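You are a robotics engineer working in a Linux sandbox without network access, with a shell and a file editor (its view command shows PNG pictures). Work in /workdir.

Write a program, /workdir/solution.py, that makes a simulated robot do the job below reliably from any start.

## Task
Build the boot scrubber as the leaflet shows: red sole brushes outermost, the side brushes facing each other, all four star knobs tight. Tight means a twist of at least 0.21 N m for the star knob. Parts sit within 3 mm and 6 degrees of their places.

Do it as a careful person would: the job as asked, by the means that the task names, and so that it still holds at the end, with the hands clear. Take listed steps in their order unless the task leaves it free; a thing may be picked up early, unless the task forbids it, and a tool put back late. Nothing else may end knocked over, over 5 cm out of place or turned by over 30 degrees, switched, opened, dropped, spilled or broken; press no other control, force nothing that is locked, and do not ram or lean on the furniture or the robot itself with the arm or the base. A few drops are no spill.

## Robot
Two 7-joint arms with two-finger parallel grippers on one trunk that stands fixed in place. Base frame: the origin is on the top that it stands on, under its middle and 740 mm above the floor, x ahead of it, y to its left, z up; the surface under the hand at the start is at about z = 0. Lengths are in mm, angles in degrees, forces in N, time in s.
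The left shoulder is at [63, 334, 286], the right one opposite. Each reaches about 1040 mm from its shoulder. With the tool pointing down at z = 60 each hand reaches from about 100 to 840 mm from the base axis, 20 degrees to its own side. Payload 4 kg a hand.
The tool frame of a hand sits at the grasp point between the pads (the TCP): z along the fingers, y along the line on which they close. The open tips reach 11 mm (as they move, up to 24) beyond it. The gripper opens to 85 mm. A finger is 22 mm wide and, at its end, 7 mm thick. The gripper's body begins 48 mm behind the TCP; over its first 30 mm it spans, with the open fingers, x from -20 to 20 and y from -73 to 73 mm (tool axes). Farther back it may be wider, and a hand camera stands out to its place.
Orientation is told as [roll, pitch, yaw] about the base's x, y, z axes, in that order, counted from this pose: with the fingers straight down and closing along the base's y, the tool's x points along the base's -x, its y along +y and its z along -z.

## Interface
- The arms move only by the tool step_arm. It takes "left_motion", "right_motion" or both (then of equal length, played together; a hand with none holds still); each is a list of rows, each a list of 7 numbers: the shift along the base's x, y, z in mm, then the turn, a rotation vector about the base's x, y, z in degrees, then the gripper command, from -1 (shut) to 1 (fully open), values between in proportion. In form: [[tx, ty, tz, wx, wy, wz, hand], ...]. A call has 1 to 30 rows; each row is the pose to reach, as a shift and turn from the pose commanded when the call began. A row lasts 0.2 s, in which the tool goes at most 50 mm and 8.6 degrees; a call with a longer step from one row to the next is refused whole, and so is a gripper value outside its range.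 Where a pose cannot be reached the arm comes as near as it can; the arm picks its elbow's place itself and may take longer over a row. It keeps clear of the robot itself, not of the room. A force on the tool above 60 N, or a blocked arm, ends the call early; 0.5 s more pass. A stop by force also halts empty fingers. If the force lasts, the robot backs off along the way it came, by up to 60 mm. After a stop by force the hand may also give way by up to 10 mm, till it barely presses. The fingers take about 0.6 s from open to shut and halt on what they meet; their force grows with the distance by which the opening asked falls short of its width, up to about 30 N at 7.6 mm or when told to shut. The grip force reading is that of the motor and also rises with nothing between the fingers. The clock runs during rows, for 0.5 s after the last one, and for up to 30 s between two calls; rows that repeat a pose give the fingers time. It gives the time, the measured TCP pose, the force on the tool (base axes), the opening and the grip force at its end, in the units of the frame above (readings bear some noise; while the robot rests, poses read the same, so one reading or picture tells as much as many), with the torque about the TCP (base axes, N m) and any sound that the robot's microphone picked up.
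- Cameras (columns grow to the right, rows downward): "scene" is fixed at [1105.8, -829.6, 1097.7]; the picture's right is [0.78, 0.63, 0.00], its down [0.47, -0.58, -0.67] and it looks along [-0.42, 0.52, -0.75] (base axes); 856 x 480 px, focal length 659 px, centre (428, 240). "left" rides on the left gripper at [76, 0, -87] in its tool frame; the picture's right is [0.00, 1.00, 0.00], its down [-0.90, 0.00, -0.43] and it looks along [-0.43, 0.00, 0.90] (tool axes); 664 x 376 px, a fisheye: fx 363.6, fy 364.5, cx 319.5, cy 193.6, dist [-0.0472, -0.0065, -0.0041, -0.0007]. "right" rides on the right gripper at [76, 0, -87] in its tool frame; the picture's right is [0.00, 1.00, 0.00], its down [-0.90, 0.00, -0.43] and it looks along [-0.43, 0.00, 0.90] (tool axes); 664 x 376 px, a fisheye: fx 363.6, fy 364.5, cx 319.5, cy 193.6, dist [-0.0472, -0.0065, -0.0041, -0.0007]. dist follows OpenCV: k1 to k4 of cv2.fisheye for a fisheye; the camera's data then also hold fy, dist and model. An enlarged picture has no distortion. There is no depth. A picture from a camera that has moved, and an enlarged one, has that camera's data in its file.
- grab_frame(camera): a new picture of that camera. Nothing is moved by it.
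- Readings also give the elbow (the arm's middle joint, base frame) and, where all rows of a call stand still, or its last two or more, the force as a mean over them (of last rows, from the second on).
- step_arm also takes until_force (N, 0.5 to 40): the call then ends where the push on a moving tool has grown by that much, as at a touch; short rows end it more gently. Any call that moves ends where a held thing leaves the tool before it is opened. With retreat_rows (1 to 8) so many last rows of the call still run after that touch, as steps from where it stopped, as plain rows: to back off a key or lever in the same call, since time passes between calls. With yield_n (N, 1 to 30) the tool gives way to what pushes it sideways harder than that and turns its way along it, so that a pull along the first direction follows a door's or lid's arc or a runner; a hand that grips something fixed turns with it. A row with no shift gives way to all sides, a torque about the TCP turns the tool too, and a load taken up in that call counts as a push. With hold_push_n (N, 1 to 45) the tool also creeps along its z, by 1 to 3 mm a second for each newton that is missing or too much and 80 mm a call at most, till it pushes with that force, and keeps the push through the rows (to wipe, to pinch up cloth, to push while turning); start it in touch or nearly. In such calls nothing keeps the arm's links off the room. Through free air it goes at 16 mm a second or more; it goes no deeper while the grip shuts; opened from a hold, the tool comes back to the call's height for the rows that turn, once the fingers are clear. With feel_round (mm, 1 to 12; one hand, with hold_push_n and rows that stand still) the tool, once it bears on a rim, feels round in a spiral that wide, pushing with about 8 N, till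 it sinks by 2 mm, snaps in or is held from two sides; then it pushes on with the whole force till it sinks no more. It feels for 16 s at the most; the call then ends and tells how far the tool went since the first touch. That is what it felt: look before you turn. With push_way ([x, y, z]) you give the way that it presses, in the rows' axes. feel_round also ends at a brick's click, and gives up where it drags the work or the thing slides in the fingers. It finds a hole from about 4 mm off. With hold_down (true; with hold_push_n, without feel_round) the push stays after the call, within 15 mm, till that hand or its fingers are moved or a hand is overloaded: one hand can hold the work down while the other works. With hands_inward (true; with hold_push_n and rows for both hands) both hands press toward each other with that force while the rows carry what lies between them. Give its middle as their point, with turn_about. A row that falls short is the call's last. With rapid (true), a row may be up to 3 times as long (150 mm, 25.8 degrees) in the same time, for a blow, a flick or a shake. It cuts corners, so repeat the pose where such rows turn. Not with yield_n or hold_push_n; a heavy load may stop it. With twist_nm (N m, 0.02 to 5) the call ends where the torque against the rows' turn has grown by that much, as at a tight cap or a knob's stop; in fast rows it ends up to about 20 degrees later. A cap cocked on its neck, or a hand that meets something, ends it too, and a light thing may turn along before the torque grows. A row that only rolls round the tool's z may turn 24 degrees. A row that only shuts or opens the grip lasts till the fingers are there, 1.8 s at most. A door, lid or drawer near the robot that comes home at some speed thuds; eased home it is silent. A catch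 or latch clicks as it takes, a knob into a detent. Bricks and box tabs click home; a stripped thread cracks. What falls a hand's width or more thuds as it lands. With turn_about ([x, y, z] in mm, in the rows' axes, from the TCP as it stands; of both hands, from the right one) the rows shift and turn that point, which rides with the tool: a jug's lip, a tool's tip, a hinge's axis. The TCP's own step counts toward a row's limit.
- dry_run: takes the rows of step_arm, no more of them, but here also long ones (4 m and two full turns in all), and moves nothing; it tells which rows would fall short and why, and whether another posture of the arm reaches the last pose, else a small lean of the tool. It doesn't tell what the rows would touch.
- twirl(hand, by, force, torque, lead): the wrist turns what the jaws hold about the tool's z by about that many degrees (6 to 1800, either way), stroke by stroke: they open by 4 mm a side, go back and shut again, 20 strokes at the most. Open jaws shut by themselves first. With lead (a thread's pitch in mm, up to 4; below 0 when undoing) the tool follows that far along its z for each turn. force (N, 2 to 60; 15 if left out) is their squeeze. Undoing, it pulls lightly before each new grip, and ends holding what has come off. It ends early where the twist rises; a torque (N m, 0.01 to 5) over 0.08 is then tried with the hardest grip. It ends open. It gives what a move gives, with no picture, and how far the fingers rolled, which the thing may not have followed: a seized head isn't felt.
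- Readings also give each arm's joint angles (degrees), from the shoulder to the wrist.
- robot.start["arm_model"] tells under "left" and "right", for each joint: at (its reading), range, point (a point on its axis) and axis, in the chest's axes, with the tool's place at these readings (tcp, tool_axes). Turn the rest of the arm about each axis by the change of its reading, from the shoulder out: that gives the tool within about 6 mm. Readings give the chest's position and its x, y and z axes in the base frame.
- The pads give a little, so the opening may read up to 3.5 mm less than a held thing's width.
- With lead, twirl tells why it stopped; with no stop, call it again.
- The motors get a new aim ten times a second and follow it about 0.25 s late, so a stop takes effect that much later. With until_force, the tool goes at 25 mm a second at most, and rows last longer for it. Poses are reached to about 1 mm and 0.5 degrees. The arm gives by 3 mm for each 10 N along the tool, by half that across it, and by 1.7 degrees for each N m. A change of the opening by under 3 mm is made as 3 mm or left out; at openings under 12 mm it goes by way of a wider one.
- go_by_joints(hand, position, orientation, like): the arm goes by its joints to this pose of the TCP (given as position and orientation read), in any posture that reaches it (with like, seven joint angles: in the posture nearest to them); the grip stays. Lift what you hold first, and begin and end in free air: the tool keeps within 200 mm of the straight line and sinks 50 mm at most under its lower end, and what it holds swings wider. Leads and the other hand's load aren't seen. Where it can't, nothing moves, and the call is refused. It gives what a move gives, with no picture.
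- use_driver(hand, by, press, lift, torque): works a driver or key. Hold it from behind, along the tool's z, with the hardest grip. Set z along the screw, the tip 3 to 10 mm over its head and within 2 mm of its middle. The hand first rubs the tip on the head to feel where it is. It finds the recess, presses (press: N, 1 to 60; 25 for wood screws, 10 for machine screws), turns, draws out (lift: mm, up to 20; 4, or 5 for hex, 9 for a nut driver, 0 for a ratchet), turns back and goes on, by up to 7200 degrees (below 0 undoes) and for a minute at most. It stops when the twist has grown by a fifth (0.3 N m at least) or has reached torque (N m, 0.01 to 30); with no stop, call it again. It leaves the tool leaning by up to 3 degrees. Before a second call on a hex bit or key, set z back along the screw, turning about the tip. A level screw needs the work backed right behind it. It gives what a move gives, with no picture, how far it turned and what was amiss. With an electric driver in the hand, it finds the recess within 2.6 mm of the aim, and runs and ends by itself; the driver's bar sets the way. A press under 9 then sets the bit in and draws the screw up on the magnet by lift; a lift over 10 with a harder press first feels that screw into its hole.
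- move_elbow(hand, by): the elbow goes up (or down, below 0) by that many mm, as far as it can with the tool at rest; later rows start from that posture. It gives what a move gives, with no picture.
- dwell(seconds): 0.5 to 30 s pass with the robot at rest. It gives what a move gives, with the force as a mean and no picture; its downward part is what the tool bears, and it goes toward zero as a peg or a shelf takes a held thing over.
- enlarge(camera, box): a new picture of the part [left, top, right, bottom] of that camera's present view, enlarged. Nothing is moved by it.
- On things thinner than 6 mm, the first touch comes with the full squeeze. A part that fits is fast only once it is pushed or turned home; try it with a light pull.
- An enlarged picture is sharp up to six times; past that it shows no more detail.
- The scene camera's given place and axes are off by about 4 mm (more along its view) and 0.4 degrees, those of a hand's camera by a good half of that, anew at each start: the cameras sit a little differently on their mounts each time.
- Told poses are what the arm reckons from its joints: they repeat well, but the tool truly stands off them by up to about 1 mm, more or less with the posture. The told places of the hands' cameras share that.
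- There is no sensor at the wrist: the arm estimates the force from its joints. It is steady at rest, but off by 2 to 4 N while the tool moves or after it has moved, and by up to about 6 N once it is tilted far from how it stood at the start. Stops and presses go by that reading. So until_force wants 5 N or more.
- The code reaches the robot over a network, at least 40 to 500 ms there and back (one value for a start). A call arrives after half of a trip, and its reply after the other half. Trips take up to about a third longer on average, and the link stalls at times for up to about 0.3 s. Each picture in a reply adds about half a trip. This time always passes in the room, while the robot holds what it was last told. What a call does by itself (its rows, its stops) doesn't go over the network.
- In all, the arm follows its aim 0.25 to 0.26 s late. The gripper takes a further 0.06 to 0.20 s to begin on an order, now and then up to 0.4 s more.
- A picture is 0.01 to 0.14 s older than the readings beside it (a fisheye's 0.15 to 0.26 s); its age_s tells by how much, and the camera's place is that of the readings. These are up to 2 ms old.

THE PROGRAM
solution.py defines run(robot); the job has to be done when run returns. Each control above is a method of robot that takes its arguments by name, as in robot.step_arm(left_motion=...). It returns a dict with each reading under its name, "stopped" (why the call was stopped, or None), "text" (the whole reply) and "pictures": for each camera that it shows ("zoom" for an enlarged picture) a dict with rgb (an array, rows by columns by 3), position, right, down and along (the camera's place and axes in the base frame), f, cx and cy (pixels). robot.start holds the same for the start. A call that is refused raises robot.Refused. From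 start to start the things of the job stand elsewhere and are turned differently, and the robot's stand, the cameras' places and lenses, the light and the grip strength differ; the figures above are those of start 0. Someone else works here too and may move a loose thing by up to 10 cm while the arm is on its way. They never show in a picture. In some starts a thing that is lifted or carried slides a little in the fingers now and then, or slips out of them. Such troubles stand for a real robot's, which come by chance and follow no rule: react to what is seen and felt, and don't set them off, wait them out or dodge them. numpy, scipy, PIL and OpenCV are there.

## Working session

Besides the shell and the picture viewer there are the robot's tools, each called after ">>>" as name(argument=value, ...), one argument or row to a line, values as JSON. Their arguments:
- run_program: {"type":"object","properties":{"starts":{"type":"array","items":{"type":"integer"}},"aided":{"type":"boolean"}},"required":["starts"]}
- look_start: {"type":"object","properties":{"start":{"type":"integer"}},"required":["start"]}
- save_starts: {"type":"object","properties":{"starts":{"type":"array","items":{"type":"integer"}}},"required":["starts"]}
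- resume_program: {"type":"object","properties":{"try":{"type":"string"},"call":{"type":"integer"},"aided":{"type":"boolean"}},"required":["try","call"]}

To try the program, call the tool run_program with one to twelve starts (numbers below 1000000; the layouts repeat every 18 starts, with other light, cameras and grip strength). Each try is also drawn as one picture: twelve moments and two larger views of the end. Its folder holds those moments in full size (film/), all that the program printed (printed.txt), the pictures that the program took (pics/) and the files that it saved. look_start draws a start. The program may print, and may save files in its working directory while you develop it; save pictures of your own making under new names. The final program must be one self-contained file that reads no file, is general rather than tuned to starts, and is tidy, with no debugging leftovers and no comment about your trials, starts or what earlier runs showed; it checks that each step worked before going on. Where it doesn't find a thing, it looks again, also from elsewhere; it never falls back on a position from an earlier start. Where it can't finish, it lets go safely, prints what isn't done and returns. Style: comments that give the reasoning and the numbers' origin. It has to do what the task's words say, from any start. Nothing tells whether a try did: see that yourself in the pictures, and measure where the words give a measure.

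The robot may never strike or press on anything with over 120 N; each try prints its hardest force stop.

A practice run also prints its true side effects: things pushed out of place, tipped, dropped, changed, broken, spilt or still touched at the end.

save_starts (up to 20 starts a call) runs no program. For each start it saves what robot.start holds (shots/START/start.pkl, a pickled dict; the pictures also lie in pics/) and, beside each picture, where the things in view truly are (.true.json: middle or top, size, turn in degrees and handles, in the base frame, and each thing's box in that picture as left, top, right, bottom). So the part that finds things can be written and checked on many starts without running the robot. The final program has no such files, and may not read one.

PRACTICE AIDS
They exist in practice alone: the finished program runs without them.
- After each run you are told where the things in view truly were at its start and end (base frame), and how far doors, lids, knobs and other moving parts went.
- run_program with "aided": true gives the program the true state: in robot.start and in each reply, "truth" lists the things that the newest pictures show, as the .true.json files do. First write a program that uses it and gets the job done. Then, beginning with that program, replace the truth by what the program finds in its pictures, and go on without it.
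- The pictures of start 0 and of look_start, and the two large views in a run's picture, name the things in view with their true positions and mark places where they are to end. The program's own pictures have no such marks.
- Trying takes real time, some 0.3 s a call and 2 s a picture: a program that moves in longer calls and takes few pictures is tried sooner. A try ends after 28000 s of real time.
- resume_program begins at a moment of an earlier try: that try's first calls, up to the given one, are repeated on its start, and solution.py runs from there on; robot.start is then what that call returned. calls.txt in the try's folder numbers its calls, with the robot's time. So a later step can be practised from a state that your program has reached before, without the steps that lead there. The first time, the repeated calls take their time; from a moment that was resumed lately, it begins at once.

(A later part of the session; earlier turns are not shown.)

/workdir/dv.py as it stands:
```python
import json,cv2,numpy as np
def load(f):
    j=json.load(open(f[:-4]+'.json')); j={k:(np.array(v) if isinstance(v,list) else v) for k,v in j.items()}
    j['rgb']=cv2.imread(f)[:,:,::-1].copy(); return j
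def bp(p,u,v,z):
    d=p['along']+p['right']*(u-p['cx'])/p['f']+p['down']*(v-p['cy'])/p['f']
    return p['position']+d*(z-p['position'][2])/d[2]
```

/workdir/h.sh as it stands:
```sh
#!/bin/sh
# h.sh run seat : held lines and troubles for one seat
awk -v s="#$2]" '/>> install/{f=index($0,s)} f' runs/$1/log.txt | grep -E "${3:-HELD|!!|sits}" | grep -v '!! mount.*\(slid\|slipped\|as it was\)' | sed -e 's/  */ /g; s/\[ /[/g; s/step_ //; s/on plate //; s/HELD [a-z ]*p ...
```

>>> run_program(
  starts=[46,47,48,49,50,51,52,53,56,57],
)

```text
start 46: the program ran to its end; ended at 1861 s after 610 calls; force stops 0; side effects: none; picture: runs/019_start46/film.png
truly, at the start (base frame, mm): scrubber plate middle [511.0, -23.0, 53.0], turned 91.0 degrees; red sole brush middle [549.0, -301.0, 24.0], turned 87.0 degrees; black sole brush middle [607.0, -304.0, 24.0], turned 87.0 degrees; black sole brush middle [414.0, -291.0, 24.0], turned -92.0 degrees; red sole brush middle [491.0, -298.0, 24.0], turned 87.0 degrees; scraper bar middle [377.0, -295.0, 27.0], turned 87.0 degrees; clamp bar middle [626.0, 263.0, 17.0], turned 88.0 degrees; side brush middle [496.0, 267.0, 23.0], turned 88.0 degrees; scraper bar middle [337.0, -293.0, 27.0], turned 87.0 degrees; clamp bar middle [572.0, 265.0, 17.0], turned 88.0 degrees; side brush middle [396.0, 270.0, 23.0], turned 88.0 degrees; spacer sleeve middle [592.0, -454.0, 20.0], turned 87.0 degrees; spacer sleeve middle [522.0, -450.0, 20.0], turned 87.0 degrees; spacer sleeve middle [452.0, -446.0, 20.0], turned 87.0 degrees; spacer sleeve middle [382.0, -443.0, 20.0], turned 87.0 degrees; star knob middle [620.0, 421.0, 14.0], turned 88.0 degrees
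truly, at the end (base frame, mm): scrubber plate middle [511.0, -23.0, 53.0], turned 91.0 degrees; red sole brush middle [442.0, -23.0, 28.0], turned 90.0 degrees; black sole brush middle [534.0, -22.0, 28.0], turned 91.0 degrees; black sole brush middle [489.0, -22.0, 28.0], turned -89.0 degrees; red sole brush middle [580.0, -23.0, 28.0], turned 91.0 degrees; scraper bar middle [388.0, -25.0, 31.0], turned 91.0 degrees; clamp bar middle [511.0, 69.0, 27.0], turned -179.0 degrees; side brush middle [513.0, -99.0, 79.0], turned 1.0 degrees; scraper bar middle [635.0, -22.0, 31.0], turned 91.0 degrees; clamp bar middle [513.0, -116.0, 27.0], turned -180.0 degrees; side brush middle [511.0, 54.0, 79.0], turned -179.0 degrees; spacer sleeve middle [410.0, 69.0, 46.0], turned 43.0 degrees; spacer sleeve middle [609.0, 72.0, 46.0], turned 30.0 degrees; spacer sleeve middle [613.0, -114.0, 46.0], turned 0.0 degrees; spacer sleeve middle [413.0, -117.0, 46.0], turned 26.0 degrees; star knob middle [613.0, -115.0, 106.0], turned 135.0 degrees
Part 9 of 18: the spacer sleeve isn't seen in its seat.
Part 10 of 18: the spacer sleeve isn't seen in its seat.
Part 13 of 18: the side brush isn't seen in its seat.
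Part 17 of 18: the fingers met something on the way to the star knob.
The boot scrubber is built.
done 18 calls 610 clock 1861.3 real 2721 cpu 103

start 47: the program ran to its end; ended at 1631 s after 552 calls; force stops 0; side effects: none; picture: runs/019_start47/film.png
truly, at the start (base frame, mm): scrubber plate middle [513.0, 34.0, 53.0], turned 92.0 degrees; red sole brush middle [558.0, -238.0, 24.0], turned 90.0 degrees; black sole brush middle [616.0, -238.0, 24.0], turned 90.0 degrees; black sole brush middle [442.0, -238.0, 24.0], turned 90.0 degrees; red sole brush middle [500.0, -238.0, 24.0], turned 90.0 degrees; scraper bar middle [386.0, -241.0, 27.0], turned 90.0 degrees; clamp bar middle [620.0, 324.0, 17.0], turned 91.0 degrees; side brush middle [490.0, 322.0, 23.0], turned 91.0 degrees; scraper bar middle [346.0, -241.0, 27.0], turned 90.0 degrees; clamp bar middle [566.0, 323.0, 17.0], turned 91.0 degrees; side brush middle [390.0, 320.0, 23.0], turned 91.0 degrees; spacer sleeve middle [609.0, -388.0, 20.0], turned 90.0 degrees; spacer sleeve middle [539.0, -388.0, 20.0], turned 90.0 degrees; spacer sleeve middle [469.0, -388.0, 20.0], turned 90.0 degrees; spacer sleeve middle [399.0, -388.0, 20.0], turned 90.0 degrees; star knob middle [607.0, 482.0, 14.0], turned 91.0 degrees
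truly, at the end (base frame, mm): scrubber plate middle [513.0, 34.0, 53.0], turned 92.0 degrees; red sole brush middle [445.0, 32.0, 28.0], turned 92.0 degrees; black sole brush middle [491.0, 33.0, 28.0], turned 92.0 degrees; black sole brush middle [536.0, 35.0, 28.0], turned 92.0 degrees; red sole brush middle [581.0, 36.0, 28.0], turned 92.0 degrees; scraper bar middle [390.0, 30.0, 31.0], turned 92.0 degrees; clamp bar middle [517.0, -59.0, 27.0], turned -178.0 degrees; side brush middle [516.0, -43.0, 79.0], turned 2.0 degrees; scraper bar middle [636.0, 38.0, 31.0], turned 92.0 degrees; clamp bar middle [510.0, 127.0, 27.0], turned -178.0 degrees; side brush middle [511.0, 110.0, 79.0], turned -178.0 degrees; spacer sleeve middle [610.0, 129.0, 46.0], turned 37.0 degrees; spacer sleeve middle [409.0, 123.0, 46.0], turned 50.0 degrees; spacer sleeve middle [615.0, -56.0, 46.0], turned 23.0 degrees; spacer sleeve middle [417.0, -63.0, 46.0], turned 34.0 degrees; star knob middle [416.0, -63.0, 106.0], turned -88.0 degrees
The boot scrubber is built.
done 18 calls 552 clock 1631.3 real 2559 cpu 48

start 48: the program ran to its end; ended at 1745 s after 585 calls; force stops 0; side effects: none; picture: runs/019_start48/film.png
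truly, at the start (base frame, mm): scrubber plate middle [524.0, -17.0, 53.0], turned 90.0 degrees; red sole brush middle [541.0, -292.0, 24.0], turned 91.0 degrees; black sole brush middle [599.0, -291.0, 24.0], turned 91.0 degrees; black sole brush middle [425.0, -293.0, 24.0], turned 91.0 degrees; red sole brush middle [483.0, -293.0, 24.0], turned 91.0 degrees; scraper bar middle [369.0, -297.0, 27.0], turned 91.0 degrees; clamp bar middle [610.0, 292.0, 17.0], turned 94.0 degrees; side brush middle [480.0, 282.0, 23.0], turned 94.0 degrees; scraper bar middle [329.0, -298.0, 27.0], turned 91.0 degrees; clamp bar middle [556.0, 288.0, 17.0], turned 94.0 degrees; side brush middle [381.0, 274.0, 23.0], turned 94.0 degrees; spacer sleeve middle [594.0, -441.0, 20.0], turned 91.0 degrees; spacer sleeve middle [524.0, -442.0, 20.0], turned 91.0 degrees; spacer sleeve middle [454.0, -443.0, 20.0], turned 91.0 degrees; spacer sleeve middle [384.0, -444.0, 20.0], turned 91.0 degrees; star knob middle [588.0, 449.0, 14.0], turned 94.0 degrees
truly, at the end (base frame, mm): scrubber plate middle [524.0, -17.0, 53.0], turned 90.0 degrees; red sole brush middle [592.0, -16.0, 28.0], turned 90.0 degrees; black sole brush middle [501.0, -17.0, 28.0], turned 90.0 degrees; black sole brush middle [547.0, -16.0, 28.0], turned 90.0 degrees; red sole brush middle [455.0, -16.0, 28.0], turned 90.0 degrees; scraper bar middle [647.0, -16.0, 31.0], turned 90.0 degrees; clamp bar middle [524.0, 77.0, 27.0], turned -180.0 degrees; side brush middle [524.0, -93.0, 79.0], turned 0.0 degrees; scraper bar middle [401.0, -17.0, 31.0], turned 90.0 degrees; clamp bar middle [524.0, -110.0, 27.0], turned 180.0 degrees; side brush middle [524.0, 60.0, 79.0], turned -180.0 degrees; spacer sleeve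 middle [624.0, 76.0, 46.0], turned 37.0 degrees; spacer sleeve middle [423.0, 77.0, 46.0], turned 49.0 degrees; spacer sleeve middle [624.0, -109.0, 46.0], turned 23.0 degrees; spacer sleeve middle [424.0, -109.0, 46.0], turned 32.0 degrees; star knob middle [424.0, -110.0, 106.0], turned -125.0 degrees
The boot scrubber is built.
done 18 calls 585 clock 1744.9 real 2621 cpu 51

start 49: the program ran to its end; ended at 1682 s after 575 calls; force stops 0; side effects: none; picture: runs/019_start49/film.png
truly, at the start (base frame, mm): scrubber plate middle [570.0, -53.0, 53.0], turned 89.0 degrees; red sole brush middle [615.0, -317.0, 24.0], turned 91.0 degrees; black sole brush middle [673.0, -315.0, 24.0], turned 91.0 degrees; black sole brush middle [499.0, -320.0, 24.0], turned 91.0 degrees; red sole brush middle [557.0, -318.0, 24.0], turned 91.0 degrees; scraper bar middle [443.0, -324.0, 27.0], turned 91.0 degrees; clamp bar middle [674.0, 239.0, 17.0], turned 93.0 degrees; side brush middle [545.0, 232.0, 23.0], turned 93.0 degrees; scraper bar middle [403.0, -325.0, 27.0], turned 91.0 degrees; clamp bar middle [621.0, 236.0, 17.0], turned 93.0 degrees; side brush middle [445.0, 227.0, 23.0], turned 93.0 degrees; spacer sleeve middle [670.0, -465.0, 20.0], turned 91.0 degrees; spacer sleeve middle [600.0, -467.0, 20.0], turned 91.0 degrees; spacer sleeve middle [530.0, -469.0, 20.0], turned 91.0 degrees; spacer sleeve middle [460.0, -471.0, 20.0], turned 91.0 degrees; star knob middle [656.0, 396.0, 14.0], turned 93.0 degrees
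truly, at the end (base frame, mm): scrubber plate middle [570.0, -53.0, 53.0], turned 89.0 degrees; red sole brush middle [501.0, -53.0, 28.0], turned 90.0 degrees; black sole brush middle [548.0, -53.0, 28.0], turned 90.0 degrees; black sole brush middle [593.0, -54.0, 28.0], turned 89.0 degrees; red sole brush middle [639.0, -54.0, 28.0], turned 89.0 degrees; scraper bar middle [447.0, -52.0, 31.0], turned 89.0 degrees; clamp bar middle [572.0, 39.0, 27.0], turned 179.0 degrees; side brush middle [570.0, -130.0, 79.0], turned -1.0 degrees; scraper bar middle [693.0, -55.0, 31.0], turned 89.0 degrees; clamp bar middle [570.0, -147.0, 27.0], turned 179.0 degrees; side brush middle [571.0, 24.0, 79.0], turned 179.0 degrees; spacer sleeve middle [470.0, -145.0, 46.0], turned 28.0 degrees; spacer sleeve middle [669.0, -148.0, 46.0], turned 21.0 degrees; spacer sleeve middle [471.0, 40.0, 46.0], turned 45.0 degrees; spacer sleeve middle [671.0, 38.0, 46.0], turned 35.0 degrees; star knob middle [669.0, -147.0, 106.0], turned 173.0 degrees
The boot scrubber is built.
done 18 calls 575 clock 1682.4 real 2623 cpu 64

start 50: the program ran to its end; ended at 1664 s after 573 calls; force stops 0; side effects: none; picture: runs/019_start50/film.png
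truly, at the start (base frame, mm): scrubber plate middle [504.0, 50.0, 53.0], turned 89.0 degrees; red sole brush middle [555.0, -255.0, 24.0], turned 92.0 degrees; black sole brush middle [613.0, -253.0, 24.0], turned 92.0 degrees; black sole brush middle [439.0, -259.0, 24.0], turned 92.0 degrees; red sole brush middle [497.0, -257.0, 24.0], turned 92.0 degrees; scraper bar middle [383.0, -264.0, 27.0], turned 92.0 degrees; clamp bar middle [612.0, 329.0, 17.0], turned 90.0 degrees; side brush middle [482.0, 329.0, 23.0], turned 90.0 degrees; scraper bar middle [343.0, -266.0, 27.0], turned 92.0 degrees; clamp bar middle [558.0, 329.0, 17.0], turned 90.0 degrees; side brush middle [382.0, 329.0, 23.0], turned 90.0 degrees; spacer sleeve middle [612.0, -403.0, 20.0], turned 92.0 degrees; spacer sleeve middle [542.0, -405.0, 20.0], turned 92.0 degrees; spacer sleeve middle [472.0, -408.0, 20.0], turned 92.0 degrees; spacer sleeve middle [402.0, -411.0, 20.0], turned 92.0 degrees; star knob middle [602.0, 487.0, 14.0], turned 90.0 degrees
truly, at the end (base frame, mm): scrubber plate middle [504.0, 50.0, 53.0], turned 89.0 degrees; red sole brush middle [436.0, 51.0, 28.0], turned 89.0 degrees; black sole brush middle [481.0, 50.0, 28.0], turned 89.0 degrees; black sole brush middle [527.0, 49.0, 28.0], turned 89.0 degrees; red sole brush middle [573.0, 48.0, 28.0], turned 89.0 degrees; scraper bar middle [381.0, 52.0, 31.0], turned 89.0 degrees; clamp bar middle [505.0, 142.0, 27.0], turned 179.0 degrees; side brush middle [503.0, -27.0, 79.0], turned -1.0 degrees; scraper bar middle [627.0, 47.0, 31.0], turned 89.0 degrees; clamp bar middle [504.0, -43.0, 27.0], turned 179.0 degrees; side brush middle [505.0, 127.0, 79.0], turned 179.0 degrees; spacer sleeve middle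 [606.0, 140.0, 46.0], turned 46.0 degrees; spacer sleeve middle [406.0, 145.0, 46.0], turned 58.0 degrees; spacer sleeve middle [602.0, -45.0, 46.0], turned 31.0 degrees; spacer sleeve middle [403.0, -41.0, 46.0], turned 45.0 degrees; star knob middle [406.0, 145.0, 106.0], turned -64.0 degrees
The boot scrubber is built.
done 18 calls 573 clock 1663.5 real 2496 cpu 53

start 51: the program ran to its end; ended at 1709 s after 582 calls; force stops 0; side effects: none; picture: runs/019_start51/film.png
truly, at the start (base frame, mm): scrubber plate middle [559.0, -12.0, 53.0], turned 88.0 degrees; red sole brush middle [592.0, -285.0, 24.0], turned 87.0 degrees; black sole brush middle [650.0, -288.0, 24.0], turned 87.0 degrees; black sole brush middle [476.0, -280.0, 24.0], turned 87.0 degrees; red sole brush middle [534.0, -282.0, 24.0], turned 87.0 degrees; scraper bar middle [420.0, -280.0, 27.0], turned 87.0 degrees; clamp bar middle [658.0, 260.0, 17.0], turned 90.0 degrees; side brush middle [528.0, 260.0, 23.0], turned 90.0 degrees; scraper bar middle [380.0, -278.0, 27.0], turned 87.0 degrees; clamp bar middle [604.0, 260.0, 17.0], turned 90.0 degrees; side brush middle [428.0, 260.0, 23.0], turned 90.0 degrees; spacer sleeve middle [636.0, -437.0, 20.0], turned 87.0 degrees; spacer sleeve middle [566.0, -434.0, 20.0], turned 87.0 degrees; spacer sleeve middle [496.0, -431.0, 20.0], turned 87.0 degrees; spacer sleeve middle [426.0, -428.0, 20.0], turned 87.0 degrees; star knob middle [648.0, 418.0, 14.0], turned 90.0 degrees
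truly, at the end (base frame, mm): scrubber plate middle [559.0, -12.0, 53.0], turned 88.0 degrees; red sole brush middle [490.0, -9.0, 28.0], turned 88.0 degrees; black sole brush middle [536.0, -11.0, 28.0], turned 88.0 degrees; black sole brush middle [582.0, -12.0, 28.0], turned 88.0 degrees; red sole brush middle [628.0, -14.0, 28.0], turned 88.0 degrees; scraper bar middle [437.0, -8.0, 31.0], turned 88.0 degrees; clamp bar middle [562.0, 80.0, 27.0], turned 178.0 degrees; side brush middle [556.0, -89.0, 79.0], turned -2.0 degrees; scraper bar middle [682.0, -17.0, 31.0], turned 88.0 degrees; clamp bar middle [557.0, -105.0, 27.0], turned 178.0 degrees; side brush middle [562.0, 65.0, 79.0], turned 178.0 degrees; spacer sleeve middle [662.0, 78.0, 46.0], turned 33.0 degrees; spacer sleeve middle [462.0, 84.0, 46.0], turned 32.0 degrees; spacer sleeve middle [657.0, -108.0, 46.0], turned 19.0 degrees; spacer sleeve middle [457.0, -102.0, 46.0], turned 28.0 degrees; star knob middle [462.0, 84.0, 106.0], turned -67.0 degrees
Part 6 of 18: the right hand ended 304 mm short (stopped in row 4 (right hand): the held thing left the tool; the commanded pose is now the measured one).
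The boot scrubber is built.
done 18 calls 582 clock 1709.0 real 2589 cpu 57

start 52: the program ran to its end; ended at 1650 s after 588 calls; force stops 0; side effects: none; picture: runs/019_start52/film.png
truly, at the start (base frame, mm): scrubber plate middle [513.0, -9.0, 53.0], turned 85.0 degrees; red sole brush middle [561.0, -311.0, 24.0], turned 87.0 degrees; black sole brush middle [619.0, -314.0, 24.0], turned 87.0 degrees; black sole brush middle [445.0, -305.0, 24.0], turned 87.0 degrees; red sole brush middle [503.0, -308.0, 24.0], turned 87.0 degrees; scraper bar middle [389.0, -305.0, 27.0], turned 87.0 degrees; clamp bar middle [616.0, 265.0, 17.0], turned 91.0 degrees; side brush middle [486.0, 262.0, 23.0], turned 91.0 degrees; scraper bar middle [349.0, -303.0, 27.0], turned 87.0 degrees; clamp bar middle [562.0, 264.0, 17.0], turned 91.0 degrees; side brush middle [386.0, 261.0, 23.0], turned 91.0 degrees; spacer sleeve middle [604.0, -464.0, 20.0], turned 87.0 degrees; spacer sleeve middle [534.0, -460.0, 20.0], turned 87.0 degrees; spacer sleeve middle [464.0, -456.0, 20.0], turned 87.0 degrees; spacer sleeve middle [394.0, -453.0, 20.0], turned 87.0 degrees; star knob middle [603.0, 422.0, 14.0], turned 91.0 degrees
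truly, at the end (base frame, mm): scrubber plate middle [513.0, -9.0, 53.0], turned 85.0 degrees; red sole brush middle [445.0, -3.0, 28.0], turned 85.0 degrees; black sole brush middle [490.0, -7.0, 28.0], turned 85.0 degrees; black sole brush middle [537.0, -11.0, 28.0], turned 85.0 degrees; red sole brush middle [582.0, -15.0, 28.0], turned 85.0 degrees; scraper bar middle [636.0, -20.0, 31.0], turned 85.0 degrees; clamp bar middle [520.0, 83.0, 27.0], turned 175.0 degrees; side brush middle [520.0, 68.0, 79.0], turned 175.0 degrees; scraper bar middle [391.0, 2.0, 31.0], turned 85.0 degrees; clamp bar middle [506.0, -102.0, 27.0], turned 175.0 degrees; side brush middle [507.0, -85.0, 79.0], turned -5.0 degrees; spacer sleeve middle [406.0, -93.0, 46.0], turned 54.0 degrees; spacer sleeve middle [621.0, 74.0, 46.0], turned 39.0 degrees; spacer sleeve middle [422.0, 93.0, 46.0], turned 53.0 degrees; spacer sleeve middle [605.0, -110.0, 46.0], turned 25.0 degrees; star knob middle [406.0, -93.0, 106.0], turned -81.0 degrees
Part 5 of 18: the scraper bar has slid in the fingers.
The boot scrubber is built.
done 18 calls 588 clock 1649.8 real 2513 cpu 59

start 53: the program ran to its end; ended at 1078 s after 536 calls; force stops 0; side effects: none; picture: runs/019_start53/film.png
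truly, at the start (base frame, mm): scrubber plate middle [576.0, -8.0, 53.0], turned 86.0 degrees; red sole brush middle [653.0, -287.0, 24.0], turned 90.0 degrees; black sole brush middle [711.0, -287.0, 24.0], turned 90.0 degrees; black sole brush middle [537.0, -288.0, 24.0], turned 90.0 degrees; red sole brush middle [595.0, -288.0, 24.0], turned 90.0 degrees; scraper bar middle [481.0, -292.0, 27.0], turned 90.0 degrees; clamp bar middle [719.0, 274.0, 17.0], turned 92.0 degrees; side brush middle [589.0, 269.0, 23.0], turned 92.0 degrees; scraper bar middle [441.0, -292.0, 27.0], turned 90.0 degrees; clamp bar middle [665.0, 272.0, 17.0], turned 92.0 degrees; side brush middle [489.0, 265.0, 23.0], turned 92.0 degrees; spacer sleeve middle [705.0, -437.0, 20.0], turned 90.0 degrees; spacer sleeve middle [635.0, -437.0, 20.0], turned 90.0 degrees; spacer sleeve middle [565.0, -438.0, 20.0], turned 90.0 degrees; spacer sleeve middle [495.0, -439.0, 20.0], turned 90.0 degrees; star knob middle [702.0, 432.0, 14.0], turned 92.0 degrees
truly, at the end (base frame, mm): scrubber plate middle [576.0, -8.0, 53.0], turned 86.0 degrees; red sole brush middle [507.0, -4.0, 28.0], turned 86.0 degrees; black sole brush middle [553.0, -7.0, 28.0], turned 86.0 degrees; black sole brush middle [598.0, -10.0, 28.0], turned 86.0 degrees; red sole brush middle [645.0, -13.0, 28.0], turned 86.0 degrees; scraper bar middle [453.0, 0.0, 31.0], turned 86.0 degrees; clamp bar middle [582.0, 84.0, 27.0], turned 176.0 degrees; side brush middle [571.0, -84.0, 79.0], turned -4.0 degrees; scraper bar middle [699.0, -16.0, 31.0], turned 86.0 degrees; clamp bar middle [569.0, -101.0, 27.0], turned 176.0 degrees; side brush middle [580.0, 68.0, 79.0], turned 176.0 degrees; spacer sleeve middle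 [470.0, -95.0, 46.0], turned 35.0 degrees; spacer sleeve middle [682.0, 78.0, 46.0], turned 39.0 degrees; spacer sleeve middle [482.0, 91.0, 46.0], turned 51.0 degrees; spacer sleeve middle [670.0, -108.0, 46.0], turned 25.0 degrees; star knob middle [604.0, 270.0, 14.0], turned 173.0 degrees
Part 15 of 18: the star knob isn't to be seen on its stud.
Part 15 of 18: the left hand ended 9 mm short (None).
Part 15 of 18: the left hand ended 5 mm short (None).
Part 15 of 18: the left hand ended 9 mm short (None).
Part 15 of 18: the left hand ended 6 mm short (None).
Part 15 of 18: the left hand ended 10 mm short (None).
Part 15 of 18: the left hand ended 7 mm short (None).
Part 15 of 18: the left hand ended 9 mm short (None).
Part 15 of 18: the left hand ended 5 mm short (None).
Part 15 of 18: the left hand ended 9 mm short (None).
Stopped: the star knob couldn't be fitted.
Not done: star knob, star knob, star knob, star knob.
done 14 calls 536 clock 1078.4 real 1293 cpu 101

start 56: the program ran to its end; ended at 1701 s after 572 calls; force stops 0; side effects: none; picture: runs/019_start56/film.png
truly, at the start (base frame, mm): scrubber plate middle [615.0, -12.0, 53.0], turned 92.0 degrees; red sole brush middle [662.0, -310.0, 24.0], turned 86.0 degrees; black sole brush middle [720.0, -314.0, 24.0], turned 86.0 degrees; black sole brush middle [546.0, -302.0, 24.0], turned 86.0 degrees; red sole brush middle [604.0, -306.0, 24.0], turned 86.0 degrees; scraper bar middle [490.0, -301.0, 27.0], turned 86.0 degrees; clamp bar middle [711.0, 288.0, 17.0], turned 93.0 degrees; side brush middle [581.0, 281.0, 23.0], turned 93.0 degrees; scraper bar middle [450.0, -298.0, 27.0], turned 86.0 degrees; clamp bar middle [657.0, 285.0, 17.0], turned 93.0 degrees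; side brush middle [482.0, 275.0, 23.0], turned 93.0 degrees; spacer sleeve middle [702.0, -463.0, 20.0], turned 86.0 degrees; spacer sleeve middle [632.0, -458.0, 20.0], turned 86.0 degrees; spacer sleeve middle [563.0, -454.0, 20.0], turned 86.0 degrees; spacer sleeve middle [493.0, -449.0, 20.0], turned 86.0 degrees; star knob middle [692.0, 446.0, 14.0], turned 93.0 degrees
truly, at the end (base frame, mm): scrubber plate middle [615.0, -12.0, 53.0], turned 92.0 degrees; red sole brush middle [546.0, -13.0, 28.0], turned 92.0 degrees; black sole brush middle [638.0, -11.0, 28.0], turned 92.0 degrees; black sole brush middle [591.0, -13.0, 28.0], turned 92.0 degrees; red sole brush middle [684.0, -9.0, 28.0], turned 92.0 degrees; scraper bar middle [492.0, -16.0, 31.0], turned 92.0 degrees; clamp bar middle [619.0, -105.0, 27.0], turned -178.0 degrees; side brush middle [618.0, -88.0, 79.0], turned 2.0 degrees; scraper bar middle [738.0, -7.0, 31.0], turned 92.0 degrees; clamp bar middle [612.0, 82.0, 27.0], turned -178.0 degrees; side brush middle [613.0, 65.0, 79.0], turned -178.0 degrees; spacer sleeve middle [711.0, 84.0, 46.0], turned 23.0 degrees; spacer sleeve middle [512.0, 78.0, 46.0], turned 33.0 degrees; spacer sleeve middle [719.0, -101.0, 46.0], turned 7.0 degrees; spacer sleeve middle [518.0, -107.0, 46.0], turned 16.0 degrees; star knob middle [518.0, -108.0, 106.0], turned -95.0 degrees
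The boot scrubber is built.
done 18 calls 572 clock 1700.5 real 2633 cpu 52

start 57: the program ran to its end; ended at 2061 s after 684 calls; force stops 0; side effects: none; picture: runs/019_start57/film.png
truly, at the start (base frame, mm): scrubber plate middle [570.0, 40.0, 53.0], turned 91.0 degrees; red sole brush middle [607.0, -259.0, 24.0], turned 89.0 degrees; black sole brush middle [665.0, -260.0, 24.0], turned 89.0 degrees; black sole brush middle [491.0, -257.0, 24.0], turned 89.0 degrees; red sole brush middle [549.0, -258.0, 24.0], turned 89.0 degrees; scraper bar middle [435.0, -259.0, 27.0], turned 89.0 degrees; clamp bar middle [670.0, 336.0, 17.0], turned 91.0 degrees; side brush middle [540.0, 334.0, 23.0], turned 91.0 degrees; scraper bar middle [395.0, -258.0, 27.0], turned 89.0 degrees; clamp bar middle [616.0, 335.0, 17.0], turned 91.0 degrees; side brush middle [440.0, 333.0, 23.0], turned 91.0 degrees; spacer sleeve middle [655.0, -410.0, 20.0], turned 89.0 degrees; spacer sleeve middle [585.0, -409.0, 20.0], turned 89.0 degrees; spacer sleeve middle [515.0, -407.0, 20.0], turned 89.0 degrees; spacer sleeve middle [445.0, -406.0, 20.0], turned 89.0 degrees; star knob middle [657.0, 494.0, 14.0], turned 91.0 degrees
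truly, at the end (base frame, mm): scrubber plate middle [570.0, 40.0, 53.0], turned 91.0 degrees; red sole brush middle [640.0, 41.0, 28.0], turned 91.0 degrees; black sole brush middle [548.0, 40.0, 28.0], turned 91.0 degrees; black sole brush middle [594.0, 41.0, 28.0], turned 91.0 degrees; red sole brush middle [502.0, 39.0, 28.0], turned 91.0 degrees; scraper bar middle [447.0, 39.0, 31.0], turned 91.0 degrees; clamp bar middle [571.0, -53.0, 27.0], turned -180.0 degrees; side brush middle [572.0, -36.0, 79.0], turned 1.0 degrees; scraper bar middle [694.0, 41.0, 31.0], turned 91.0 degrees; clamp bar middle [569.0, 133.0, 27.0], turned -180.0 degrees; side brush middle [570.0, 117.0, 79.0], turned -179.0 degrees; spacer sleeve middle [669.0, 135.0, 46.0], turned 34.0 degrees; spacer sleeve middle [469.0, 131.0, 46.0], turned 45.0 degrees; spacer sleeve middle [672.0, -51.0, 46.0], turned 22.0 degrees; spacer sleeve middle [471.0, -54.0, 46.0], turned 31.0 degrees; star knob middle [469.0, 132.0, 106.0], turned -131.0 degrees
Part 5 of 18: the scraper bar has slid in the fingers.
Part 5 of 18: the scraper bar doesn't go in.
Part 6 of 18: the scraper bar has slid in the fingers.
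Part 14 of 18: the side brush has slid in the fingers.
The boot scrubber is built.
done 18 calls 684 clock 2061.4 real 2972 cpu 88
```

```bash
cd /workdir && cp -r src src_019 && ./h.sh 019_start53 14 '.' 210 | head -90
```

```text
>> install [star knob#14] call 341
>> fetch [star knob#14] call 341
 342 l t 629.1 <563.2 457.5 82.0 r-0.1 p25.5 y90.1> err [-0.1 0.4 0 ] F [-0.1, 0.6, 0.9] w 85.2 
 loose [pic343 star knob 5.00] -> [<562.8 426.2 5.0 r0.0 p0.0 y28.2> <492.4 423.1 5.0 r0.0 p0.0 y28.1>] pic343 
 inspect [star knob <563.2 426.3 5.0 r0.0 p0.0 y27.1>] -> <562.8 426.2 5.0 r0.0 p0 y28.1> pic343 
 344 l t 632.8 <561.9 426.1 65.0 r-0.1 p0.1 y92.5> err [-0.9 -0.1 -0.1] F [0.2, -0.2, 1.1] w 46.4 
 346 l t 635.4 <563.3 426.6 31.7 r-0.1 p0.1 y92.5> err [0 -0.1 -0.4] F [-0.5, 0.1, -0.4] w 46.4 {'until_force': 10} 
 347 l t 637.0 <563.4 426.5 32.1 r-0.1 p0.1 y92.4> err [0.1 -0.2 0.1] F [-0.1, 0.3, -0.2] w 32.0 
 349 l t 638.9 <563.8 426.4 52.1 r-0.1 p0.0 y92.4> err [0.5 -0.2 0.1] F [-0.2, 0.6, 1.6] w 32.0 {'until_force': 15} 
 take [star knob <562.8 426.2 5.0 r0.0 p0 y28.1> G(l [562.8 426.2 9. ] y92 l0 w32/46)] -> True pic348 
>> mount [star knob#14] call 349
 350 l t 642.9 <661.6 38.8 199.3 r-0.2 p0.2 y157.9> err [0 -0.3 0.4] F [-0.7, -0.6, -1.9] w 32.0 
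 351 [-0.1 0.2 0 0 0 -0.2] <81.3 52.8 171.8 r-0.1 p0 y97.1> q [0.81 1. ] w 32.0
 fit_plate [pic351] -> [<576.7 -7.7 -0.2 r0.0 p0 y-3.8> 0.87 1.00] pic351 
 measure_plate [pic351] -> True pic351 plate <576.7 -7.7 -0.2 r0.0 p0 y-3.8> 
 352 l t 645.1 <683.1 78.8 149.8 r-0.2 p0.1 y157.9> err [0.1 0.4 -0.1] F [-1.2, 1.1, -1.0] w 32.0 
 353 [-0.1 0.1 0 0 0 -0.1] <100.3 93.4 123.0 r-0.1 p-0.1 y97.2> q [0.81 1. ] w 32.0
 354 l t 647.3 <682.3 78.4 134.8 r-0.2 p0.1 y157.9> err [-0.6 0 -0.1] F [-1.2, -0.1, -0.3] w 32.0 
 355 l t 649.3 <682.3 78.2 130.9 r-0.1 p0.1 y157.9> err [-0.6 -0.2 6. ] F [-0.7, 1.0, -0.2] w 32.0 {'until_force': 8} ["stopped in row 6 (left hand): the force on the tool changed by as much as was asked; the c
 356 l t 653.9 <682.8 78.1 130.4 r0.2 p0.0 y7.9> F [-2.3, -1.4, 9.5] w 32.0 {'hold_push_n': 8} 
 357 l t 656.4 <682.8 78.1 130.4 r0.2 p0.1 y7.9> err [0 0 -11.] F [1.8, -2.7, -6.3] w 32.0 {'until_force': 20} 
 bites [star knob#14 <0.0 0.0 0.0 r0.0 p0.0 y0.0>] -> True pic353 
 358 l t 658.1 <682.8 78.1 130.4 r0.2 p0.0 y7.9> err [0 0 -11.] F [-1.1, -1.6, 1.2] w 37.2 
 359 l t 659.4 <682.8 78.0 156.7 r0.2 p0.0 y7.9> err [0 -0.1 -5.3] F [0.5, 0.2, 0.6] w 37.2 
 360 l t 660.3 <682.4 78.1 161.9 r0.2 p0.0 y7.9> err [-0.4 0 -0.1] F [-0.5, -0.3, 1.6] w 37.2 
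 361 l t 665.2 <671.9 82.9 163.0 r-0.1 p0.0 y157.8> err [-0.5 0.2 -0.2] F [-1.8, -0.9, 1.7] w 85.2 
 see_knob [star knob#14] -> [left None] pic362 [[-0.07 -0.14 7.48 0 0 -1.4 ] 0.81]
 !! tighten the star knob isn't to be seen on its stud
 363 l t 669.1 <419.4 471.0 300.5 r0.0 p0.5 y-179.9> err [-0.6 1. 0.5] F [-0.8, 1.1, -1.3] w 85.2 
 364 r t 673.2 <577.3 -148.4 268.4 r-0.1 p25.5 y-89.9> err [0.5 0.1 -0.4] F [-1.9, -0.4, 0.0] w 85.2 
 fit_plate [pic365] -> [<575.1 -8.5 -0.5 r0.0 p0 y-3.8> 0.80 0.73] pic365 
 measure_plate [pic365] -> True pic365 plate <575.1 -8.5 -0.5 r0.0 p0 y-3.8> 
 366 r t 677.4 <420.3 -470.1 300.1 r-0.3 p-0.1 y-179.8> err [0.3 -0.1 0.1] F [-2.1, -0.8, 0.0] w 85.2 
 367 l t 681.1 <671.2 81.6 162.7 r-0.2 p0.0 y157.9> err [0.3 -0.2 -0.3] F [-0.4, -0.8, -0.6] w 85.2 
 see_knob [star knob#14] -> [left None] pic368 [[0.59 0.59 6.15 0 0 48.48] 0.70]
 sits [star knob#14] -> False pic368 [[0.59 0.59 6.15 0 0 48.48] 0.70]
>> fetch [star knob#14] call 368
 369 l t 685.7 <420.7 470.0 298.9 r-0.4 p0.0 y-179.9> err [0.7 0 -1.1] F [-0.4, -1.3, 1.5] w 85.2 
 370 r t 690.6 <552.2 -378.8 308.9 r0.1 p25.5 y-89.9> err [-0.2 -0.2 0.4] F [-3.0, 1.4, 1.3] w 85.2 
 372 r t 700.2 <419.8 -470.4 299.7 r-0.1 p0.2 y179.7> err [-0.2 -0.4 -0.3] F [-2.1, -0.7, 0.7] w 85.2 
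 373 l t 704.5 <598.3 361.5 307.7 r-0.2 p25.6 y89.8> err [0.5 -0.1 -0.8] F [0.0, 0.3, -0.2] w 85.2 
 loose [pic374 star knob 5.00] -> [<493.0 423.5 5.0 r0.0 p0.0 y26.8>] pic374 
 loose [pic374 star knob 20.00] -> [<496.3 419.7 20.0 r0.0 p0.0 y28.7>] pic374 
 loose [pic374 star knob 33.00] -> [<499.9 415.8 33.0 r0.0 p0.0 y26.6>] pic374 
 375 l t 714.4 <492.8 454.5 82.0 r0 p25.4 y89.9> err [-0.2 0.1 0 ] F [-1.0, 1.0, -1.6] w 85.2 
 loose [pic376 star knob 5.00] -> [<493.2 423.3 5.0 r0.0 p0.0 y28.1>] pic376 
 inspect [star knob <493.0 423.5 5.0 r0.0 p0.0 y26.8>] -> <493.2 423.3 5.0 r0.0 p0 y28.1> pic376 
 377 l t 718.0 <492.9 423.3 65.5 r0.1 p0.2 y92.5> err [-0.3 0 0.4] F [-1.3, -0.6, 0.3] w 46.0 
 379 l t 720.8 <492.9 424.2 32.9 r-0.2 p-0.2 y92.5> err [0 0.4 0.7] F [-1.6, 1.0, -1.0] w 46.4 {'until_force': 10} 
 380 l t 722.1 <492.7 424.0 33.0 r-0.2 p-0.2 y92.5> err [-0.2 0.1 0.6] F [-1.8, 1.1, -0.9] w 32.0 
 382 l t 724.0 <492.8 423.6 52.9 r-0.2 p-0.2 y92.5> err [-0.1 -0.3 0.3] F [-0.2, 0.0, 0.6] w 32.0 {'until_force': 15} 
 take [star knob <493.2 423.3 5.0 r0.0 p0 y28.1> G(l [493.2 423.3 9. ] y92 l0 w32/46)] -> True pic381 
>> mount [star knob#14] call 382
 383 l t 728.0 <659.7 37.7 198.0 r-0.4 p-0.1 y157.6> err [-0.4 -0.4 -0.1] F [-0.7, 0.4, 0.5] w 32.0 
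 384 [-0.1 0.2 0 0 0 -0.4] <81.7 52.0 170.1 r-0.2 p-0.1 y96.3> q [0.82 1. ] w 32.0
 fit_plate [pic384] -> [<576.7 -7.7 -0.2 r0.0 p0.0 y-3.8> 0.00 1.00] pic384 
 measure_plate [pic384] -> True pic384 plate <576.7 -7.7 -0.2 r0.0 p0.0 y-3.8> 
 385 l t 730.3 <682.7 78.8 150.4 r0.1 p-0.3 y158.1> err [0.3 0.4 -0.3] F [-1.6, -0.2, -0.8] w 32.0 
 386 [-0.1 0.1 0 0 0 0.2] <100.4 93.2 122.9 r0.1 p0.2 y97.4> q [0.78 1. ] w 32.0
 387 l t 732.5 <683.0 78.8 149.1 r0.1 p0.1 y158.1> err [-0.3 0.4 13.4] F [-6.1, 1.8, 16.6] w 32.0 
 388 l t 734.4 <685.0 78.2 144.5 r-0.1 p0.1 y158.0> err [1.7 -0.2 8.8] F [-7.3, 2.4, 28.8] w 32.0 
 !! mount the left hand ended 9 mm short (None)
 389 l t 735.8 <685.0 78.2 144.5 r-0.1 p0.1 y158.0> err [0 0 0.] F [-7.3, 2.4, 28.9] w 32.0 
 390 l t 736.9 <685.1 78.1 144.7 r-0.3 p-0.3 y158.0> err [0.1 -0.1 -17.3] F [0.1, -0.1, 7.2] w 32.0 
 391 l t 738.2 <683.7 77.6 156.9 r-0.3 p-0.3 y158.1> err [-1.3 -0.6 -5.1] F [-0.6, -0.5, 0.1] w 32.0 
 !! free_hands the left hand ended 5 mm short (None)
 392 l t 739.5 <683.6 77.6 156.7 r-0.3 p-0.3 y158.1> err [-0.1 0 -0.2] F [-0.7, -0.6, 0.1] w 32.0 
 393 l t 740.4 <683.5 79.0 167.0 r-0.3 p-0.3 y158.1> err [-0.2 1.4 0.2] F [-0.1, -0.9, -0.5] w 32.0 
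>> set_down [<503.3 346.1 5.0 r0 p0 y92.4>] call 393
 394 l t 744.2 <501.7 346.5 78.0 r-0.2 p-0.2 y-178.0> err [-1.3 0.5 0.1] F [-1.9, -0.9, -0.1] w 32.0 
 395 l t 747.8 <503.2 345.7 28.9 r-0.1 p-0.2 y-178.0> err [0.2 -0.3 0 ] F [-1.2, -1.6, 0.9] w 32.0 {'until_force': 10} 
 396 l t 749.1 <503.1 345.9 28.8 r-0.1 p-0.2 y-178.0> err [0.1 0 -0.1] F [-0.9, -1.2, 0.0] w 36.8 
 397 l t 751.2 <503.1 345.7 162.3 r-0.1 p-0.1 y-178.1> err [0 -0.2 0.3] F [-1.7, -0.7, -0.6] w 37.2 
 398 l t 753.9 <419.9 469.5 300.0 r-0.1 p-0.2 y-179.9> err [-0.1 -0.5 0 ] F [-0.4, -1.3, 0.0] w 37.2 
 399 r t 758.0 <576.1 -148.7 268.9 r0.0 p25.3 y-89.9> err [-0.6 -0.1 0.1] F [-3.1, 0.5, 0.2] w 85.2 
 fit_plate [pic400] -> [<575.0 -8.6 -0.8 r0.0 p0 y-3.9> 0.81 0.73] pic400 
 measure_plate [pic400] -> True pic400 plate <575.0 -8.6 -0.8 r0.0 p0 y-3.9> 
 401 r t 762.2 <420.1 -470.4 300.6 r0.0 p0.1 y179.9> err [0.1 -0.4 0.6] F [-2.7, 1.2, -1.5] w 85.2 
 402 l t 766.7 <670.5 81.6 163.2 r-0.1 p0.2 y158.0> err [-0.2 0 0.6] F [-0.7, 0.9, 0.0] w 85.2 
 see_knob [star knob#14] -> [left None] pic403 [[0.63 0.91 6.15 0 0 -0.86] 0.64]
 sits [star knob#14] -> False pic403 [[0.63 0.91 6.15 0 0 -0.86] 0.64]
>> fetch [star knob#14] call 403
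 404 l t 771.2 <420.7 469.6 299.3 r-0.2 p-0.1 y179.9> err [0.7 -0.4 -0.7] F [-1.6, -0.8, 0.2] w 85.2 
 405 r t 775.3 <552.3 -378.7 308.3 r-0.1 p25.2 y-90.0> err [0.2 0 0.1] F [-3.0, 1.1, -0.1] w 85.2 
 407 r t 784.5 <419.9 -469.5 300.6 r-0.1 p0.1 y180.0> err [-0.1 0.5 0.6] F [-1.7, 0.3, -0.5] w 85.2 
 408 l t 788.6 <598.1 361.8 307.7 r0.0 p25.6 y90.1> err [0.2 0.3 -0.5] F [-1.6, 0.4, -1.1] w 85.2 
 loose [pic409 star knob 5.00] -> [<632.7 429.1 5.0 r0.0 p0.0 y27.6> <501.7 346.8 5.0 r0.0 p0.0 y15.0>] pic409 
 loose [pic409 star knob 20.00] -> [<505.4 345.4 20.0 r0.0 p0.0 y14.9> <632.1 425.3 20.0 r0.0 p0.0 y29.0>] pic409 
 loose [pic409 star knob 33.00] -> [<630.5 420.7 33.0 r0.0 p0.0 y27.2> <512.0 344.8 33.0 r0.0 p0.0 y12.6>] pic409 
 loose [pic409 star knob 47.00] -> [<515.0 344.1 47.0 r0.0 p0.0 y15.9> <628.3 417.0 47.0 r0.0 p0.0 y25.3>] pic409 
```

View /workdir/runs/019_start53/film.png

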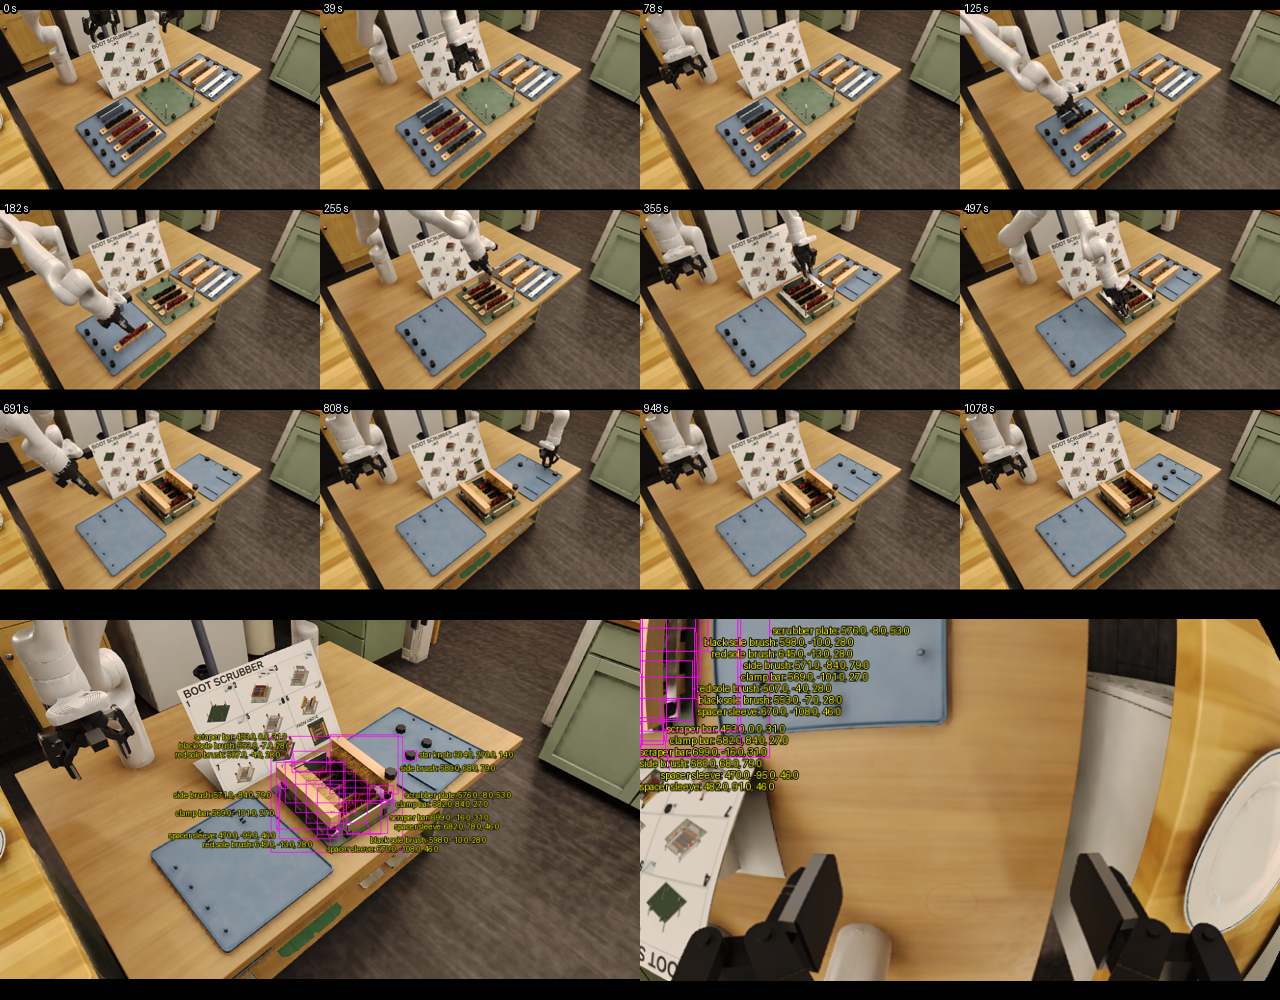

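```bash
cd /workdir && cat dev/off.py v.py; python3 v.py 019_start53 a 3 0.6 362 368 343
```

```text
import sys,glob,time,json,pickle;sys.path.insert(0,'/workdir')
from dv import load
exec(open('/workdir/src/a_model.py').read()+open('/workdir/src/b_vision.py').read())
np.set_printoptions(precision=2,suppress=True,linewidth=170)
def show(T): return f'({T[0,3]:.1f},{T[1,3]:.1f},{T[2,3]:.1f},y{wrapped(heading(T)):.1f})'
def overlay(p,items,name):
    im=np.ascontiguousarray(p.image.clip(0,255).astype(np.uint8)[:,:,::-1])
    for T,e in items:
        P=apply(T,e[:,:3])
        for uv in p.project(P)[p.shows(P)]: cv2.circle(im,(int(uv[0]*16),int(uv[1]*16)),10,(0,255,0),-1,cv2.LINE_AA,4)
    cv2.imwrite(name,im)
CORR={'3R':[1.69,1.28,2.71,-.05,.18,-.13],'3L':[-1.5,.67,.85,0,-.1,-.11],'0R':[3.01,-1.64,1.09,-.08,-.35,.04],'0L':[.3,0,-.42,-.23,.45,.17],'6R':[-.78,.57,-1.53,.03,.12,-.39],'6L':[-3.13,.53,6.8,0,.17,-.16]}
def pic(f,corr=np.zeros(6),opening=85):
    s=load(f);h=told_camera(s)@inv(CAMERA)
    return Picture(s,motion(np.array(corr,float)),placed(h,finger_boxes(opening),1.5))
import os
class Run:
    def __init__(s,name):
        s.d=glob.glob(f'/workdir/runs/{name}')[0];s.pics,s.held=pickle.load(open(s.d+'/dbg.pkl','rb'))[:2]
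        s.files=sorted(glob.glob(s.d+'/pics/*zoom.png'),key=lambda f:int(os.path.basename(f).split('_')[0]))
        s.files=s.files[len(s.files)-len(s.pics):]
    def i(s,n): return [p[0] for p in s.pics].index(n)
    def file(s,n): return s.files[s.i(n)]
    def pic(s,n):
        _,name,corr,hand,w=s.pics[s.i(n)]
        p=Picture(load(s.file(n)),corr,placed(hand,finger_boxes(w),1.5));p.hand=hand;return p
    def part(s,n):
        h=[h for h in s.held if h[0]==n][0];return {k.name:k for k in (RED,BLACK,SCRAPER,CLAMP,SLEEVE,SIDE,KNOB)}[h[1]],s.pics[s.i(n)][3]@h[2],h[3]
    def show(s,ns,out='/workdir/pics/a.png',cols=3,crop=None,scale=1):
        ims=[]
        for n in ns:
            try:
                k,T,P=s.part(n);overlay(s.pic(n),[(T,k.edges)],'/tmp/o.png');im=cv2.imread('/tmp/o.png')
            except IndexError: im=cv2.imread(s.file(n))
            if crop: im=im[crop[1]:crop[3],crop[0]:crop[2]]
            im=cv2.resize(im,None,fx=scale,fy=scale,interpolation=cv2.INTER_CUBIC if scale>1 else cv2.INTER_AREA);cv2.putText(im,str(n),(5,22),0,.8,(0,255,255),2);ims.append(im)
        while len(ims)%cols: ims.append(0*ims[0])
        cv2.imwrite(out,np.vstack([np.hstack(ims[j:j+cols]) for j in range(0,len(ims),cols)]))
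# v.py run out cols scale n...
exec(open('/workdir/dev/off.py').read())
a=sys.argv;Run(a[1]).show([int(x) for x in a[5:]],f'/workdir/pics/{a[2]}.png',int(a[3]),scale=float(a[4]))
```

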